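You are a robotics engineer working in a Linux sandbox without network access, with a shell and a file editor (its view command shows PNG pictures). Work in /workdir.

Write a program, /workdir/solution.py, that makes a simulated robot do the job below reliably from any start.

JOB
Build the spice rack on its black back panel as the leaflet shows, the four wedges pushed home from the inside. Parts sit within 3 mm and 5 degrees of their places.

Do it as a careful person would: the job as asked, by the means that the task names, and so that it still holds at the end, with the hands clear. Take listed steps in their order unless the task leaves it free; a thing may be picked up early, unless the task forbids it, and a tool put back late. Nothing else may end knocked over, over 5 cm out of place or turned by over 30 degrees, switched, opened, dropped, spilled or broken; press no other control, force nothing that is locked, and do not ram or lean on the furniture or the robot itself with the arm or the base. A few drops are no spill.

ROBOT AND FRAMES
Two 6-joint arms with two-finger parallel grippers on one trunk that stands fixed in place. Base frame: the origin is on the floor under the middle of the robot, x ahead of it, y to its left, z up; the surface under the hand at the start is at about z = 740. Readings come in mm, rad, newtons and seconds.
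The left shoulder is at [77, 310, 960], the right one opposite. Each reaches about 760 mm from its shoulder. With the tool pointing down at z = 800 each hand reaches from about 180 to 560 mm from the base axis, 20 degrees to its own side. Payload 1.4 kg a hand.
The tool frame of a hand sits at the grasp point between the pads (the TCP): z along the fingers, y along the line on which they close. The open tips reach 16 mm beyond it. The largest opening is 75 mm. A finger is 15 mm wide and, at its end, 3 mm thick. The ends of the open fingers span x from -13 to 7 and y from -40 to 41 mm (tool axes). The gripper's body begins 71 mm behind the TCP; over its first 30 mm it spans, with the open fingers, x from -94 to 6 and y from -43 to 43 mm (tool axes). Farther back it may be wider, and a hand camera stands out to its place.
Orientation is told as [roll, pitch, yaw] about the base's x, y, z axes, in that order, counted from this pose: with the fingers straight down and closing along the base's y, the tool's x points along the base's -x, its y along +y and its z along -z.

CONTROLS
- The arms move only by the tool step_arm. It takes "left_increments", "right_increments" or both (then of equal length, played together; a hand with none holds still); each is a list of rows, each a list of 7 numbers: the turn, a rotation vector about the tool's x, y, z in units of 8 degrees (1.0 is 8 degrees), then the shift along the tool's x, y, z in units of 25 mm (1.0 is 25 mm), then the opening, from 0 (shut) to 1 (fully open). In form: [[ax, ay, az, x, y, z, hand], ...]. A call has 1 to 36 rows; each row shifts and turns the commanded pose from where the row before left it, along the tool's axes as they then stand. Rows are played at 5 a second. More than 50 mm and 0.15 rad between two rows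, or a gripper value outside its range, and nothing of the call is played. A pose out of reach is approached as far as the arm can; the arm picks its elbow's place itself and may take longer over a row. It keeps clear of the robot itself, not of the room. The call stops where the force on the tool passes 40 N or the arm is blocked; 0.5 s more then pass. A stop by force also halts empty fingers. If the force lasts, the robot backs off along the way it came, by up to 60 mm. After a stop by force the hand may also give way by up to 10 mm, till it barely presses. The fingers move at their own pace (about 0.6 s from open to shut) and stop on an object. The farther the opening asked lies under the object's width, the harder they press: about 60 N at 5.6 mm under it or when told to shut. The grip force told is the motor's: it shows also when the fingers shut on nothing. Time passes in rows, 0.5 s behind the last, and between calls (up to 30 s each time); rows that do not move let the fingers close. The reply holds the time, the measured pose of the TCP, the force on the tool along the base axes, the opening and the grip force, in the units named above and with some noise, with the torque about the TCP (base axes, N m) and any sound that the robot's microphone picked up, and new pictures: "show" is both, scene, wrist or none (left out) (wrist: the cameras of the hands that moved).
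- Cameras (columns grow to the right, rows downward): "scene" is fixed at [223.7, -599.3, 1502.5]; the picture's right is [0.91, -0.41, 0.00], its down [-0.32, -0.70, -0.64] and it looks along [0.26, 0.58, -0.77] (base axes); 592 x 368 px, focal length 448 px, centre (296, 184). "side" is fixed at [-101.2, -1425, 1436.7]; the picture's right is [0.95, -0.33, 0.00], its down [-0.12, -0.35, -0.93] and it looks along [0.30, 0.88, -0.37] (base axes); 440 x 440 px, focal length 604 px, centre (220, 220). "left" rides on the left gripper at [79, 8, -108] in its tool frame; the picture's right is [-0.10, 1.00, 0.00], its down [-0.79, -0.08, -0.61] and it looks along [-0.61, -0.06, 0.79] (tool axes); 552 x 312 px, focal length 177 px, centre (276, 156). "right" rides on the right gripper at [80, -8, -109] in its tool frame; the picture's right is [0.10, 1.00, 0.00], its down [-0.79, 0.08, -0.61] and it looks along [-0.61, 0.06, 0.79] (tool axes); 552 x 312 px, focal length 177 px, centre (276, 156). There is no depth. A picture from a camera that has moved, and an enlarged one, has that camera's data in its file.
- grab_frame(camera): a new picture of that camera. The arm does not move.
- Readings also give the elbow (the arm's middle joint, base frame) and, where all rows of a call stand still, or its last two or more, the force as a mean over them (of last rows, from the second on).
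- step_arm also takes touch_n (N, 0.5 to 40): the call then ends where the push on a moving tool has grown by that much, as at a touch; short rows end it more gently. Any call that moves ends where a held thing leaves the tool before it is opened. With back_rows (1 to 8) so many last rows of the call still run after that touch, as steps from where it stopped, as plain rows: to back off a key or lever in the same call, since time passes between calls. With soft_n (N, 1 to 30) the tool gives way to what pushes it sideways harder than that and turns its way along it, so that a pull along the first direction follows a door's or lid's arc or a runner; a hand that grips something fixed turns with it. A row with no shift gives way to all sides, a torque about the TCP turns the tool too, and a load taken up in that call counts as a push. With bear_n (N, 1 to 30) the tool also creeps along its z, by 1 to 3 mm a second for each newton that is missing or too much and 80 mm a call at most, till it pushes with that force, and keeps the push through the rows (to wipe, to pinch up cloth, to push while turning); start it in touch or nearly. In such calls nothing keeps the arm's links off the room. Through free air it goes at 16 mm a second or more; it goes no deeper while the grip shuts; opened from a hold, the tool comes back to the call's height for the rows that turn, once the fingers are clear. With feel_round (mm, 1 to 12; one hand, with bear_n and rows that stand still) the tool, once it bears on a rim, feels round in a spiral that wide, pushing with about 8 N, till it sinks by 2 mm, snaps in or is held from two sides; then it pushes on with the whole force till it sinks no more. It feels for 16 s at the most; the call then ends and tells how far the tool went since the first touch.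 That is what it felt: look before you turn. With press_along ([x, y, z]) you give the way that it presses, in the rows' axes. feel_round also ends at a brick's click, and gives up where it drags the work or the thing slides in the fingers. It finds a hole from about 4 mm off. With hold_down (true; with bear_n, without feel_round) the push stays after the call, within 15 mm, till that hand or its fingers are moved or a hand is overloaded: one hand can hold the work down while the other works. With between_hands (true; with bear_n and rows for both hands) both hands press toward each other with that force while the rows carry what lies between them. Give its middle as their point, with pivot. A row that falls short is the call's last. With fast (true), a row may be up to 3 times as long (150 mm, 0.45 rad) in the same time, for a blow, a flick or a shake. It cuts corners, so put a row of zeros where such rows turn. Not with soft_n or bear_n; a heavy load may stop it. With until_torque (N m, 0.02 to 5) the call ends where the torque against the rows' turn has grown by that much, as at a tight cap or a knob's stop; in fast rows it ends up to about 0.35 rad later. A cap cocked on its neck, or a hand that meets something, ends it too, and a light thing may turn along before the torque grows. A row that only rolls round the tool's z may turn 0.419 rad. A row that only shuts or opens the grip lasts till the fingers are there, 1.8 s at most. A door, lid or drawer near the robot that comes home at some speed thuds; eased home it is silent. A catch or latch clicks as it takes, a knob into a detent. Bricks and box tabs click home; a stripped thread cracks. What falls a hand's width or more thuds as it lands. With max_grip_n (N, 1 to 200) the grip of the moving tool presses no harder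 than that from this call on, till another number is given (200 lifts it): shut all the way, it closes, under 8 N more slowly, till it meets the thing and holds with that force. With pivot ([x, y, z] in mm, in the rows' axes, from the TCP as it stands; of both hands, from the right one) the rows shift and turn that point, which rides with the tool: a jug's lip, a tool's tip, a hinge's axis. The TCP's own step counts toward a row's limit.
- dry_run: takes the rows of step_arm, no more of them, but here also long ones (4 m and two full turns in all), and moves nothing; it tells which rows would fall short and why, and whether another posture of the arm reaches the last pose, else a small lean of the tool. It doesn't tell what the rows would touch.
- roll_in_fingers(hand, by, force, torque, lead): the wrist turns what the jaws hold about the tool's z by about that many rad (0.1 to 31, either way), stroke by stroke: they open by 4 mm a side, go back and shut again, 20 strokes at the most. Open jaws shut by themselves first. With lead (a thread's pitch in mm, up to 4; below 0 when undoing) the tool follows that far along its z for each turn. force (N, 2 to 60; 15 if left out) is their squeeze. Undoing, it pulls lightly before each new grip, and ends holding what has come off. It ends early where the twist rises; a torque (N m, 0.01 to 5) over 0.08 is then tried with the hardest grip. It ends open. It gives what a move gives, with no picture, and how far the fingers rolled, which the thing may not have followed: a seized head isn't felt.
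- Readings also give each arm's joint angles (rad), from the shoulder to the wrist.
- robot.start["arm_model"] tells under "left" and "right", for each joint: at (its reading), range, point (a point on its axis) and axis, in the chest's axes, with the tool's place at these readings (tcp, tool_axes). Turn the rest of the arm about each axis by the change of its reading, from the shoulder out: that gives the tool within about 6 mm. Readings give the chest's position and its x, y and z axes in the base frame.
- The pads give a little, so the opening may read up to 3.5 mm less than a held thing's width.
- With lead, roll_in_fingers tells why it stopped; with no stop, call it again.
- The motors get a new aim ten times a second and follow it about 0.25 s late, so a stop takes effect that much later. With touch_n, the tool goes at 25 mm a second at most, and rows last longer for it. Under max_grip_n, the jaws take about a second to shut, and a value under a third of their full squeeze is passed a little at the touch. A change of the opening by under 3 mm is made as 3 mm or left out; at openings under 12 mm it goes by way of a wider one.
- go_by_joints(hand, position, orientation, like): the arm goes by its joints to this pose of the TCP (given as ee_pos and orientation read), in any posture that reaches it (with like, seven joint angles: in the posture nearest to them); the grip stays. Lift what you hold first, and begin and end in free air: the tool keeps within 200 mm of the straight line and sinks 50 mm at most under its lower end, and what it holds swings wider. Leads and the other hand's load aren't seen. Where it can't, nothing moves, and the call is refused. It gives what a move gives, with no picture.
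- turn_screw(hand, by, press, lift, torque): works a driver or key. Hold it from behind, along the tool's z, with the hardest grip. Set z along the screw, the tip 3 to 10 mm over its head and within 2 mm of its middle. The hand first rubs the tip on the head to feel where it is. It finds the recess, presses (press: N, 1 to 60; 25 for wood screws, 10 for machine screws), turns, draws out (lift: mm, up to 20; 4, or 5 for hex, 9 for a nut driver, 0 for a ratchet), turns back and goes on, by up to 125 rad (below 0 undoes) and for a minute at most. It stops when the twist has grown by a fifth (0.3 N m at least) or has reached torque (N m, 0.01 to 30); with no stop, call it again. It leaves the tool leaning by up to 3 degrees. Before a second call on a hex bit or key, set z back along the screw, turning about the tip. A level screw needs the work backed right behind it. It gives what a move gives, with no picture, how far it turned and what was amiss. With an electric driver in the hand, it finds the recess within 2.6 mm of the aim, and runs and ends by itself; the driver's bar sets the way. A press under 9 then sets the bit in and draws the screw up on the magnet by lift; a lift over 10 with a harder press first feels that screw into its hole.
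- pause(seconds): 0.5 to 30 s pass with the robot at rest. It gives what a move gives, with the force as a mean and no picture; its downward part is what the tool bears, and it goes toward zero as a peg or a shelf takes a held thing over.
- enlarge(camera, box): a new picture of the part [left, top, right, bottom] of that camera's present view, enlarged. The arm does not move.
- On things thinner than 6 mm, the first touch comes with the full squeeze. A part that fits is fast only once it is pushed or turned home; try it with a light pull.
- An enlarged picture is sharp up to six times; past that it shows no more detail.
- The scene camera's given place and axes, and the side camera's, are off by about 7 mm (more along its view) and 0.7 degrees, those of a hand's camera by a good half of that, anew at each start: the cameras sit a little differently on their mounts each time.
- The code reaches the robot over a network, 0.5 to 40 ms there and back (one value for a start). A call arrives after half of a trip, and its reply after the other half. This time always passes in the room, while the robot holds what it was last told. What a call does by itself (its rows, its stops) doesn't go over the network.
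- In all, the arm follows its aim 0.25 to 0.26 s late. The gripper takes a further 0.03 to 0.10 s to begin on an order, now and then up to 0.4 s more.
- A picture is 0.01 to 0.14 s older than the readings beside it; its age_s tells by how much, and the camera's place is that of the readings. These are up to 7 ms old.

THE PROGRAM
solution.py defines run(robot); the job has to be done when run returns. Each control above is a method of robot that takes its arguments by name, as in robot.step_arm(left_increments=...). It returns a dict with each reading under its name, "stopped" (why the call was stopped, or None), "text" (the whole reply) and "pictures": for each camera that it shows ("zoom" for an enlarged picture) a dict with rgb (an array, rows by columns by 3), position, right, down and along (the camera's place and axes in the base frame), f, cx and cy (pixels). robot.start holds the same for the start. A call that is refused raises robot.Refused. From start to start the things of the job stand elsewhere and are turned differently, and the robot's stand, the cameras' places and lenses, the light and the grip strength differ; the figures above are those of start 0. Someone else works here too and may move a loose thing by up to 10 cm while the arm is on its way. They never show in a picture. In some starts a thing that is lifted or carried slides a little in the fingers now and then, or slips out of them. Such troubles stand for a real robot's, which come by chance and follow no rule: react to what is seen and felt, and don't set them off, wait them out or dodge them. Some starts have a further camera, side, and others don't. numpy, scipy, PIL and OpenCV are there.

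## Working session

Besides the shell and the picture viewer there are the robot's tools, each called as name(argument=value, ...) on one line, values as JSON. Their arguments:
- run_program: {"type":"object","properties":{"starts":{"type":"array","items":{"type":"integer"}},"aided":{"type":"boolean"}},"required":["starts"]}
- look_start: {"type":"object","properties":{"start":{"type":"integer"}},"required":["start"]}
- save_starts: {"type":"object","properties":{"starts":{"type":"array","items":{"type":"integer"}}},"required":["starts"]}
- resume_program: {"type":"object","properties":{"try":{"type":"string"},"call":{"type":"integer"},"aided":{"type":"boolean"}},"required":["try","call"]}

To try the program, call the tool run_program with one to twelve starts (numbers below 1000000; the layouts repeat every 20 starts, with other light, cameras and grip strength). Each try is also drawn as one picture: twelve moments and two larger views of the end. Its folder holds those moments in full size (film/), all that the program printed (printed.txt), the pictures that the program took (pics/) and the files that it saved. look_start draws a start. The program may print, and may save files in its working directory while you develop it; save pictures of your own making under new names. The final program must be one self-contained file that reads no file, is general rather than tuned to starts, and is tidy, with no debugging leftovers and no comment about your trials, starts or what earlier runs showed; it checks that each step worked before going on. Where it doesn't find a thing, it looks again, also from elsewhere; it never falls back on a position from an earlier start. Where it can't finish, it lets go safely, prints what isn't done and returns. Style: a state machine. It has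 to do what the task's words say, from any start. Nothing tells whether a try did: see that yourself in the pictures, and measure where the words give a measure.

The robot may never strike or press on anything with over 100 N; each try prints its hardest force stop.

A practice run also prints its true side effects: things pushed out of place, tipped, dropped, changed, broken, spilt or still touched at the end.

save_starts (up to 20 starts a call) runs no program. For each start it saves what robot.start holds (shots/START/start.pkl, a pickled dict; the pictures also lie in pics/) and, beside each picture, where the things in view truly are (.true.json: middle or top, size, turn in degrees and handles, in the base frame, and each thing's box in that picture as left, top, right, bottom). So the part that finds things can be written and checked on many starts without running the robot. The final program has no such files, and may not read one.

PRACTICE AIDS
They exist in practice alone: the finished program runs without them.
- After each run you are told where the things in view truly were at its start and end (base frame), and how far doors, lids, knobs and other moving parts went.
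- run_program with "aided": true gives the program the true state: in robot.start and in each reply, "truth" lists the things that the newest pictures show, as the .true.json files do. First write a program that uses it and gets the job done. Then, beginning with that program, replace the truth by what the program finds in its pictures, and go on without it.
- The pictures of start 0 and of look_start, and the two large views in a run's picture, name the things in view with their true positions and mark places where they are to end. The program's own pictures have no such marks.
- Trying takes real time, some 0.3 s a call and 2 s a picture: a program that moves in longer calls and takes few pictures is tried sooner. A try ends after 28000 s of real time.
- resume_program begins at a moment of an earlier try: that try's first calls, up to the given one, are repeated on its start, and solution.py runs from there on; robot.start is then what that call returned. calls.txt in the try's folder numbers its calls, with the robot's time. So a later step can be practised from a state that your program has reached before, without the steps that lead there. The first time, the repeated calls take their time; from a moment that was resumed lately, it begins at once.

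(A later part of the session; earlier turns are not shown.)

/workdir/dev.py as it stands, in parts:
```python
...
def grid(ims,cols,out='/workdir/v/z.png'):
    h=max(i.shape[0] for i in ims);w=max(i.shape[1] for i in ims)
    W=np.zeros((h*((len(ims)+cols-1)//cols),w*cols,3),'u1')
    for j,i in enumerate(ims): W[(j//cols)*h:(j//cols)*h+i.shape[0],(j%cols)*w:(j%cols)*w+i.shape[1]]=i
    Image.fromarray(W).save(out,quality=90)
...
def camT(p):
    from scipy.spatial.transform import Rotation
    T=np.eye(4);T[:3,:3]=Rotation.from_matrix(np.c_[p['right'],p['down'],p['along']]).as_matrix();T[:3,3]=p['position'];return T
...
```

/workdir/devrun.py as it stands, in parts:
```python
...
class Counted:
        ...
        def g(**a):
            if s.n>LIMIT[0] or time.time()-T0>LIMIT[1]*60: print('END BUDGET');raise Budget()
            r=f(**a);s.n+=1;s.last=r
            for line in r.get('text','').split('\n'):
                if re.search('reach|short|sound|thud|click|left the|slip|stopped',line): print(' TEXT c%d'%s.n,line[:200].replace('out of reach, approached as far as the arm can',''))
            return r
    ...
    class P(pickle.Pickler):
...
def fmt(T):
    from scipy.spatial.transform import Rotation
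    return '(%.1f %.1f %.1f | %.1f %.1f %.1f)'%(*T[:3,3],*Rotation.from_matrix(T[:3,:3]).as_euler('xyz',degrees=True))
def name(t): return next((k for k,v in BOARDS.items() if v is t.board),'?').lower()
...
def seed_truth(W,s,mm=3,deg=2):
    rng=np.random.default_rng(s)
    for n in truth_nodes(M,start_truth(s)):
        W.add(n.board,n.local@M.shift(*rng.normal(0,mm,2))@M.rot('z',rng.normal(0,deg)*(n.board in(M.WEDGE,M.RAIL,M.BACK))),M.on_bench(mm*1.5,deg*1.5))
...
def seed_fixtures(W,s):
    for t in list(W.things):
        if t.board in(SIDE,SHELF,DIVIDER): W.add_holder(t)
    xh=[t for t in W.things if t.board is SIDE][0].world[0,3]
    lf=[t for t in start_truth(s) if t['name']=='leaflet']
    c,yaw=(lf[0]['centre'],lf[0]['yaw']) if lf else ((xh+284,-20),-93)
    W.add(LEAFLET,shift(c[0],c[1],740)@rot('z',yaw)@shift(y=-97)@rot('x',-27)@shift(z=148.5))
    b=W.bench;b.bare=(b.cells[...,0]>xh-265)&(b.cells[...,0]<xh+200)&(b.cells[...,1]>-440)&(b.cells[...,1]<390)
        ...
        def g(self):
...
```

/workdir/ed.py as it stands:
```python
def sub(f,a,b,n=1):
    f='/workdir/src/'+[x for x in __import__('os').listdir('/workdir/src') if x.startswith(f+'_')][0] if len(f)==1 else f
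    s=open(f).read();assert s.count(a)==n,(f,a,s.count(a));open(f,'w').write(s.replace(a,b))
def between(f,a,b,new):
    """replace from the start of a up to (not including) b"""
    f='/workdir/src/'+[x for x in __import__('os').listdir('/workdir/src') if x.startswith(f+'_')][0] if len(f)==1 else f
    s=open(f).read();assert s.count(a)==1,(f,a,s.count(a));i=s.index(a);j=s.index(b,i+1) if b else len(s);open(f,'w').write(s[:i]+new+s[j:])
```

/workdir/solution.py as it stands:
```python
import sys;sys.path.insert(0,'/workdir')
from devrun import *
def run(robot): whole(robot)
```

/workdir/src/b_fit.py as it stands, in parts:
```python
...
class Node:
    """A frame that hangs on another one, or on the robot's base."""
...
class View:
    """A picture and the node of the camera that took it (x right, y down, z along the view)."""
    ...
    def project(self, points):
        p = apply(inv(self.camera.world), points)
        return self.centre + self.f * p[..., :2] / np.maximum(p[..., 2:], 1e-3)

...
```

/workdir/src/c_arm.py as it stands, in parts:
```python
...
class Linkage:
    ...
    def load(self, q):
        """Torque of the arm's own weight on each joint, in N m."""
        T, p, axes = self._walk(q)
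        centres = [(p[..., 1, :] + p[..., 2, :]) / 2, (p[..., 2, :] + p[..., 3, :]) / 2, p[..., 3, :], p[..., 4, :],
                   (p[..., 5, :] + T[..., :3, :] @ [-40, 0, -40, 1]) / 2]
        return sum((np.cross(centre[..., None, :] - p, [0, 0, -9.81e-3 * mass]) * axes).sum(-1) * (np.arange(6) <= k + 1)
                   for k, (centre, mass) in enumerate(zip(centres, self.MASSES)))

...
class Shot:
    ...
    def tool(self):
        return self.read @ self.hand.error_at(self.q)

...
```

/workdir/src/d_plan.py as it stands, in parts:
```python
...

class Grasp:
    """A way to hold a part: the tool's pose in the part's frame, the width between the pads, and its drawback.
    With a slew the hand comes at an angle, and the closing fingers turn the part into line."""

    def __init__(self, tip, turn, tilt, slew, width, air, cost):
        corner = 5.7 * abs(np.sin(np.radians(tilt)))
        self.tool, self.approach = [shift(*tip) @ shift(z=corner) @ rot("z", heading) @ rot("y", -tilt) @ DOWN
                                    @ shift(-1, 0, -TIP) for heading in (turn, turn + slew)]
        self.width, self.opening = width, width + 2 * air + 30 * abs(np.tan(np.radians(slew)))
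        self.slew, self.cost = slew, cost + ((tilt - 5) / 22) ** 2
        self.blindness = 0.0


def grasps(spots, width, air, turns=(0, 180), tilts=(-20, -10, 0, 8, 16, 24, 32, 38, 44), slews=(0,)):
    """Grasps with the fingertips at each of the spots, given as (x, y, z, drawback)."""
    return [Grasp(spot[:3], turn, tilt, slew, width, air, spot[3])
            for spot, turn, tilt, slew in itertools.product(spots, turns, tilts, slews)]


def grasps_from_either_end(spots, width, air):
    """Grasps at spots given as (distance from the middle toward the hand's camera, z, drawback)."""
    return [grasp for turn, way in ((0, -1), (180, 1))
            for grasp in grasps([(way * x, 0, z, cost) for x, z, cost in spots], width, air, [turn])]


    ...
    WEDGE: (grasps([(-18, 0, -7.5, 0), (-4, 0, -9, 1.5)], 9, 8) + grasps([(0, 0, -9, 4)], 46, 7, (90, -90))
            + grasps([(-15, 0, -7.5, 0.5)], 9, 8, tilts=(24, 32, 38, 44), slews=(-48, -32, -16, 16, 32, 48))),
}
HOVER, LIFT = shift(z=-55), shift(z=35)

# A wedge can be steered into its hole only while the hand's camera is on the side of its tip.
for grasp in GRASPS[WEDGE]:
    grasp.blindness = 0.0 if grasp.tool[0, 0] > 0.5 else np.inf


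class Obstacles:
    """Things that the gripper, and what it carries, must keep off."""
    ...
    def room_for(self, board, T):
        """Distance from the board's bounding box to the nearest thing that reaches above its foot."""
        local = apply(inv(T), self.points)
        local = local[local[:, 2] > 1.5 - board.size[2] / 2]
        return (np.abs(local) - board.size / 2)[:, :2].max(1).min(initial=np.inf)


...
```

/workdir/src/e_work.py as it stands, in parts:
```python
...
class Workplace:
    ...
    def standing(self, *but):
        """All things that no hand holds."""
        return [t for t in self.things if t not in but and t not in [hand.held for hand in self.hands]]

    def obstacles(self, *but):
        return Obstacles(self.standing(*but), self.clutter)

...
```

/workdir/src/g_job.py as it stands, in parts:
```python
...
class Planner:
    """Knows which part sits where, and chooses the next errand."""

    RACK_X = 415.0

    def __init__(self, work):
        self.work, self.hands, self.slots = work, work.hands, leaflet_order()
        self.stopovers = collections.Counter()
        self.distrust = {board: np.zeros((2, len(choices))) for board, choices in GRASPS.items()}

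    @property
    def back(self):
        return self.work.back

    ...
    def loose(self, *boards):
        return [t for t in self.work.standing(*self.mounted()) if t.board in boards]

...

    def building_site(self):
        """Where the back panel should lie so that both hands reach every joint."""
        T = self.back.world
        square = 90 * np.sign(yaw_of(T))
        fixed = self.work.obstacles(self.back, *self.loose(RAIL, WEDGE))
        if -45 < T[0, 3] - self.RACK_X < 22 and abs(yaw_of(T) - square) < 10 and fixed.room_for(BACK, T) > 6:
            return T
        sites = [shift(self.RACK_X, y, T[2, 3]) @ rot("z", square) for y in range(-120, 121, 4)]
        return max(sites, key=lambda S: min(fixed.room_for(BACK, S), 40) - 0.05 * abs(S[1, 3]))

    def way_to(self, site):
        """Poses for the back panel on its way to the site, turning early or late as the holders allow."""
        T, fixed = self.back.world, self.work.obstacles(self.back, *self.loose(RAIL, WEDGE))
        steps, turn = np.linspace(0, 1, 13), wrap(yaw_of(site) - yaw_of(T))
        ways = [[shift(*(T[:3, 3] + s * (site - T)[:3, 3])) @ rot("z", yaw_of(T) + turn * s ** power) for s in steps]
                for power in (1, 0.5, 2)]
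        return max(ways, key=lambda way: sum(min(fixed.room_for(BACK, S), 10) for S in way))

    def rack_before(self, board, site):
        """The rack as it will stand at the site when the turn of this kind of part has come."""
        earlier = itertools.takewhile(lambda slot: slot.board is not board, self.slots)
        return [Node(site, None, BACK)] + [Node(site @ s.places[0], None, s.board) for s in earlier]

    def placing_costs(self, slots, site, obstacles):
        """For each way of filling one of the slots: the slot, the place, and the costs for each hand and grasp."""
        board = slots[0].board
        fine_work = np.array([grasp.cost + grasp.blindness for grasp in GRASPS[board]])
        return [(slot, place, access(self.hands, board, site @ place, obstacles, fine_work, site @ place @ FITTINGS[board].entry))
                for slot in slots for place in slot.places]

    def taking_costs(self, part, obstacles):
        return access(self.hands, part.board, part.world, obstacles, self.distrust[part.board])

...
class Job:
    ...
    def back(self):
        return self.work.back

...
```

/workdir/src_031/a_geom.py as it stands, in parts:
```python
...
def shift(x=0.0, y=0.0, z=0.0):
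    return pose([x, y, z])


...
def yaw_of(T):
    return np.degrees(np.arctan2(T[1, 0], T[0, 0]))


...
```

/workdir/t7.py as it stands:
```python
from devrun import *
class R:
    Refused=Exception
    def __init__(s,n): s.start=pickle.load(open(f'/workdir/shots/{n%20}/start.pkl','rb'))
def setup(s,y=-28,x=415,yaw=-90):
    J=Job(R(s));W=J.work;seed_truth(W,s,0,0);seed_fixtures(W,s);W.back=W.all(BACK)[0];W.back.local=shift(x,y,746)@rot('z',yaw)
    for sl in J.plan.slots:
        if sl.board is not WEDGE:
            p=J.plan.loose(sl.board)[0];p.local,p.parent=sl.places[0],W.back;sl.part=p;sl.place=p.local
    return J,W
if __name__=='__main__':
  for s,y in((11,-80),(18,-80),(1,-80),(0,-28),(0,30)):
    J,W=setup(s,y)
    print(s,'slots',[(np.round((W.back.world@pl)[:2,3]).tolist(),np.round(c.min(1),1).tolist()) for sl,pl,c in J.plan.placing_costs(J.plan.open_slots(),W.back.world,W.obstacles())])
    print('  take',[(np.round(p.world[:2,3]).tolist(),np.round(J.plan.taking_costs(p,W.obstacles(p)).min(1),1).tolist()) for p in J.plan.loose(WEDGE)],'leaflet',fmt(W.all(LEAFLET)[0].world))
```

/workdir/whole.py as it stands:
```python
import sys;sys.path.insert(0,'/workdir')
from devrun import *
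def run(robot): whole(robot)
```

```bash
cd /workdir; python3 - <<'E'
from ed import *
sub('g','''    RACK_X = 415.0

    def __init__(self, work):''','''    def __init__(self, work):''')
between('g','    def building_site(self):','    def way_to(self, site):','''    def building_site(self):
        """Where the back panel should lie so that both hands reach every joint: the farther aside, the nearer."""
        def best_x(y):
            return 428 - abs(y) / 2

        T = self.back.world
        square = 90 * np.sign(yaw_of(T))
        fixed = self.work.obstacles(self.back, *self.loose(RAIL, WEDGE))
        if -45 < T[0, 3] - best_x(T[1, 3]) < 15 and abs(yaw_of(T) - square) < 10 and fixed.room_for(BACK, T) > 6:
            return T
        sites = [shift(best_x(y), y, T[2, 3]) @ rot("z", square) for y in range(-120, 121, 4)]
        return max(sites, key=lambda S: min(fixed.room_for(BACK, S), 40) - 0.05 * abs(S[1, 3]))

''')
sub('d','''        self.slew, self.cost = slew, cost + ((tilt - 5) / 22) ** 2
        self.blindness = 0.0
''','''        self.slew, self.cost = slew, cost + ((tilt - 5) / 22) ** 2
''')
sub('d','''
# A wedge can be steered into its hole only while the hand's camera is on the side of its tip.
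for grasp in GRASPS[WEDGE]:
    grasp.blindness = 0.0 if grasp.tool[0, 0] > 0.5 else np.inf
''','')
sub('g','''        """For each way of filling one of the slots: the slot, the place, and the costs for each hand and grasp."""
        board = slots[0].board
        fine_work = np.array([grasp.cost + grasp.blindness for grasp in GRASPS[board]])
''','''        """For each way of filling one of the slots: the slot, the place, and the costs for each hand and grasp.
        A wedge can be steered into its hole only while the hand's camera is on the side of its tip."""
        board = slots[0].board
        fine_work = np.array([np.inf if board is WEDGE and g.tool[0, 0] < 0.5 else g.cost for g in GRASPS[board]])
''')
E
cat > build.py <<'E'
import glob
text=''.join(open(f).read() for f in sorted(glob.glob('/workdir/src/*_*.py')))
head='''"""Builds the spice rack: sides, shelves, divider, rails and wedges go onto the back panel in the leaflet's order."""
'''
open('/workdir/final.py','w').write(head+text+'''

def run(robot):
    Job(robot).run()
''')
E
python3 build.py; python3 -c "import final"; (timeout 280 python3 mock.py 1 11 18 > v/m1.txt 2>&1 &) ; timeout 280 python3 mock.py 0 2 10 5 > v/m2.txt 2>&1; sleep 5; cat v/m1.txt v/m2.txt
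```

```text
The spice rack is built.
1 35s Lra>(408,308,0)4t8 Lra>(440,360,0)6t16 Rba>(388,-80,-89)2t10 Lsi1t8 Rsi4t32 Rsh1t8 Rsh1t8 Ldi1t8 Lra1t8 Lra2t16 Rwe1t8 Lwe1t8 Rwe1t8 Lwe>(520,308,89)10t38 Lwe3t16
The spice rack is built.
11 40s Lra>(440,344,180)5t8 Rra>(272,204,-90)5t16 Rba>(388,-80,-89)2t10 Lsi1t8 Rsi4t32 Rsh1t8 Rsh1t8 Ldi1t16 Lra1t8 Rra1t16 Rwe1t8 Lwe2t8 Lwe>(292,120,-59)4t8 Rwe1t8 Rwe>(300,108,-149)7t24 Lwe3t16
Setback: no wedge is in sight and in reach
Setback: no wedge is in sight and in reach
Not done: 1 x wedge
18 45s Lra>(352,228,59)4t8 Rra>(376,-376,180)6t16 Rba>(388,-80,-89)2t10 Lsi1t8 Rsi4t32 Rsh1t8 Rsh1t8 Ldi1t8 Rra1t8 Lra2t16 Rwe1t8 Lwe2t8 Lwe>(284,124,-90)6t32 Rwe1t8
The spice rack is built.
0 50s Lra>(396,340,180)4t8 Rra>(388,-396,180)5t8 Rba>(414,-28,-89)2t10 Lsi1t8 Lsi3t24 Rsh1t8 Rsh1t8 Ldi1t8 Rra1t8 Lra2t16 Rwe>(360,-280,89)4t8 Rwe1t8 Lwe>(292,200,59)5t16 Lwe1t8 Lwe>(288,-200,119)6t32 Rwe2t8 Rwe>(292,160,59)9t44 Lwe2t8
The spice rack is built.
2 61s Lra>(544,348,0)5t8 Rra>(272,-40,89)5t8 Rba>(414,-28,89)3t20 Lsi>(304,224,75)5t8 Lsi1t8 Lsi>(413,-47,-44)5t8 Rsi2t16 Rsh1t8 Rsh1t16 Ldi1t16 Rra1t8 Lra1t16 Lwe1t8 Rwe1t8 Rwe2t0 Lwe>(360,200,-90)7t32 Lwe2t8
The spice rack is built.
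10 31s Lsi1t8 Lsi2t16 Rsh1t8 Rsh1t8 Ldi1t8 Rra1t8 Lra1t8 Rwe1t8 Lwe1t8 Rwe1t8 Lwe2t8
The spice rack is built.
5 72s Lra>(440,340,180)4t8 Rra>(392,-392,180)4t8 Rba>(414,-28,89)2t10 Lsi>(272,-40,-90)4t8 Rsi1t8 Lsi>(272,-40,-90)5t8 Rsi1t8 Rsh1t8 Rsh2t16 Ldi1t16 Rra1t8 Lra1t16 Rwe1t8 Lwe>(288,-200,-59)8t38 Rwe1t8 Lwe>(360,200,-90)9t38s-16 Lwe2t0 Rwe>(292,200,59)12t44s-48 Lwe2t8
```

```bash
cd /workdir; cat > t8.py <<'E'
from t7 import *
s=18
J=Job(R(s));W=J.work;seed_truth(W,s,0,0);seed_fixtures(W,s);W.back=W.all(BACK)[0];P=J.plan
site=P.building_site()
for t in W.things: print(name(t),fmt(t.world))
for part in P.loose(WEDGE):
    neighbours = [t for t in W.standing(part, W.back) if t.board in FIXTURES + (part.board,)]
    later = Obstacles(neighbours + P.rack_before(part.board, site), W.clutter)
    print(fmt(part.world),P.taking_costs(part,later).min(1),P.taking_costs(part,W.obstacles(part)).min(1))
E
python3 t8.py; ls shots/18/pics
```

```text
back (509.0 -72.0 746.0 | 0.0 0.0 -91.0)
side (500.0 160.0 795.0 | 0.0 0.0 0.0)
shelf (500.0 -265.0 776.0 | 0.0 0.0 0.0)
rail (311.0 48.0 744.5 | 0.0 0.0 -102.0)
wedge (678.0 206.0 751.0 | 0.0 0.0 -8.0)
wedge (475.0 281.0 751.0 | 0.0 0.0 -76.0)
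side (500.0 105.0 795.0 | 0.0 0.0 0.0)
shelf (500.0 -320.0 776.0 | 0.0 0.0 0.0)
rail (321.0 -261.0 744.5 | 0.0 0.0 -92.0)
wedge (419.0 -420.0 751.0 | 0.0 0.0 -159.0)
wedge (426.0 -235.0 751.0 | 0.0 0.0 166.0)
divider (500.0 215.0 776.0 | 0.0 0.0 0.0)
plate (500.0 160.0 743.0 | 0.0 0.0 0.0)
cleat (500.0 149.0 757.0 | 0.0 0.0 0.0)
cleat (500.0 171.0 757.0 | 0.0 0.0 0.0)
plate (500.0 -265.0 743.0 | 0.0 0.0 0.0)
cleat (500.0 -274.5 757.0 | 0.0 0.0 0.0)
cleat (500.0 -255.5 757.0 | 0.0 0.0 0.0)
plate (500.0 105.0 743.0 | 0.0 0.0 0.0)
cleat (500.0 94.0 757.0 | 0.0 0.0 0.0)
cleat (500.0 116.0 757.0 | 0.0 0.0 0.0)
plate (500.0 -320.0 743.0 | 0.0 0.0 0.0)
cleat (500.0 -329.5 757.0 | 0.0 0.0 0.0)
cleat (500.0 -310.5 757.0 | 0.0 0.0 0.0)
plate (500.0 215.0 743.0 | 0.0 0.0 0.0)
cleat (500.0 205.5 757.0 | 0.0 0.0 0.0)
cleat (500.0 224.5 757.0 | 0.0 0.0 0.0)
leaflet (754.5 -18.5 872.3 | -27.0 0.0 -93.0)
(678.0 206.0 751.0 | 0.0 0.0 -8.0) [1.21  inf] [2.2 inf]
(475.0 281.0 751.0 | 0.0 0.0 -76.0) [0.36  inf] [0.36  inf]
(419.0 -420.0 751.0 | 0.0 0.0 -159.0) [ inf 0.37] [ inf 0.37]
(426.0 -235.0 751.0 | 0.0 0.0 166.0) [inf inf] [inf inf]
000_left.json
000_left.png
000_left.true.json
000_right.json
000_right.png
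000_right.true.json
000_scene.json
000_scene.png
000_scene.true.json
000_side.json
000_side.png
000_side.true.json
```

```bash
cd /workdir; python3 - <<'E'
from devrun import *
st=pickle.load(open('shots/18/start.pkl','rb'))
ims=[]
for c in('scene','right'):
    p=st['pictures'][c];v=View(p,Node(camT(p)));x,y=v.project(np.array([426,-235,745.]))
    print(x,y)
    im=np.array(p['rgb']);x0,y0=int(max(0,x-60)),int(max(0,y-45));ims.append(cv2.resize(im[y0:y0+90,x0:x0+120],None,fx=6,fy=6,interpolation=cv2.INTER_CUBIC))
grid(ims,2)
E
```

```text
222.49339679155213 173.56068919155507
273.191371973485 122.25646414164879
```

View /workdir/v/z.png

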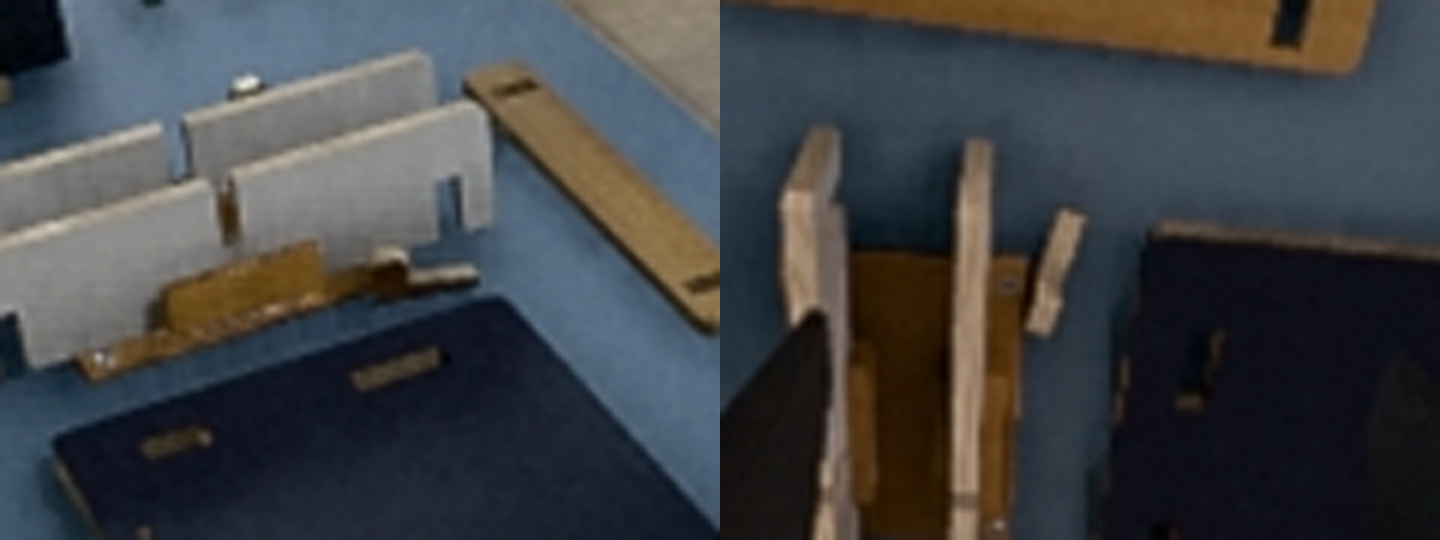

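```bash
cd /workdir; python3 - <<'E'
from ed import *
between('d','class Grasp:','def grasps_from_either_end','''class Grasp:
    """A way to hold a part: the tool's pose in the part's frame, the width between the pads, and its drawback.
    With a slew or a lean the hand comes at an angle, and the closing fingers turn the part into line."""

    def __init__(self, tip, turn, tilt, slew, lean, width, air, cost):
        def tool(heading, roll):
            corner = 5.7 * abs(np.sin(np.radians(tilt)))
            return shift(*tip) @ shift(z=corner) @ rot("z", heading) @ rot("x", roll) @ rot("y", -tilt) @ DOWN @ shift(-1, 0, -TIP)

        self.tool, self.approach = tool(turn, 0), tool(turn + slew, lean)
        self.width, self.opening = width, width + 2 * air + 30 * abs(np.tan(np.radians(slew)))
        self.slew, self.cost = slew, cost + ((tilt - 5) / 22) ** 2


def grasps(spots, width, air, turns=(0, 180), tilts=(-20, -10, 0, 8, 16, 24, 32, 38, 44), slews=(0,), leans=(0,)):
    """Grasps with the fingertips at each of the spots, given as (x, y, z, drawback)."""
    return [Grasp(spot[:3], *angles, width, air, spot[3]) for spot, *angles in itertools.product(spots, turns, tilts, slews, leans)]


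''')
sub('d','''slews=(-48, -32, -16, 16, 32, 48))),''','''slews=(-48, -32, -16, 16, 32, 48))
            + grasps([(-15, 0, -2, 5)], 9, 7, tilts=(0, 16, 32), leans=(-20, -10, 10, 20))),''')
E
python3 t8.py | tail -4; timeout 280 python3 mock.py 18
```

```text
(678.0 206.0 751.0 | 0.0 0.0 -8.0) [1.21  inf] [2.2 inf]
(475.0 281.0 751.0 | 0.0 0.0 -76.0) [0.36  inf] [0.36  inf]
(419.0 -420.0 751.0 | 0.0 0.0 -159.0) [ inf 0.37] [ inf 0.37]
(426.0 -235.0 751.0 | 0.0 0.0 166.0) [ inf 4.52] [inf 3.4]
The spice rack is built.
18 57s Lra>(352,228,59)4t8 Rra>(376,-376,180)6t16 Rba>(388,-80,-89)2t10 Lsi1t8 Rsi4t32 Rsh1t8 Rsh1t8 Ldi1t8 Rra1t8 Lra2t16 Rwe1t8 Lwe2t8 Lwe>(284,124,-90)6t32 Rwe1t8 Rwe>(300,112,-149)13t16 Lwe3t16
```

```bash
cd /workdir; cp whole.py solution.py; rm -rf src_032; cp -r src src_032
```

```text
(no output)
```

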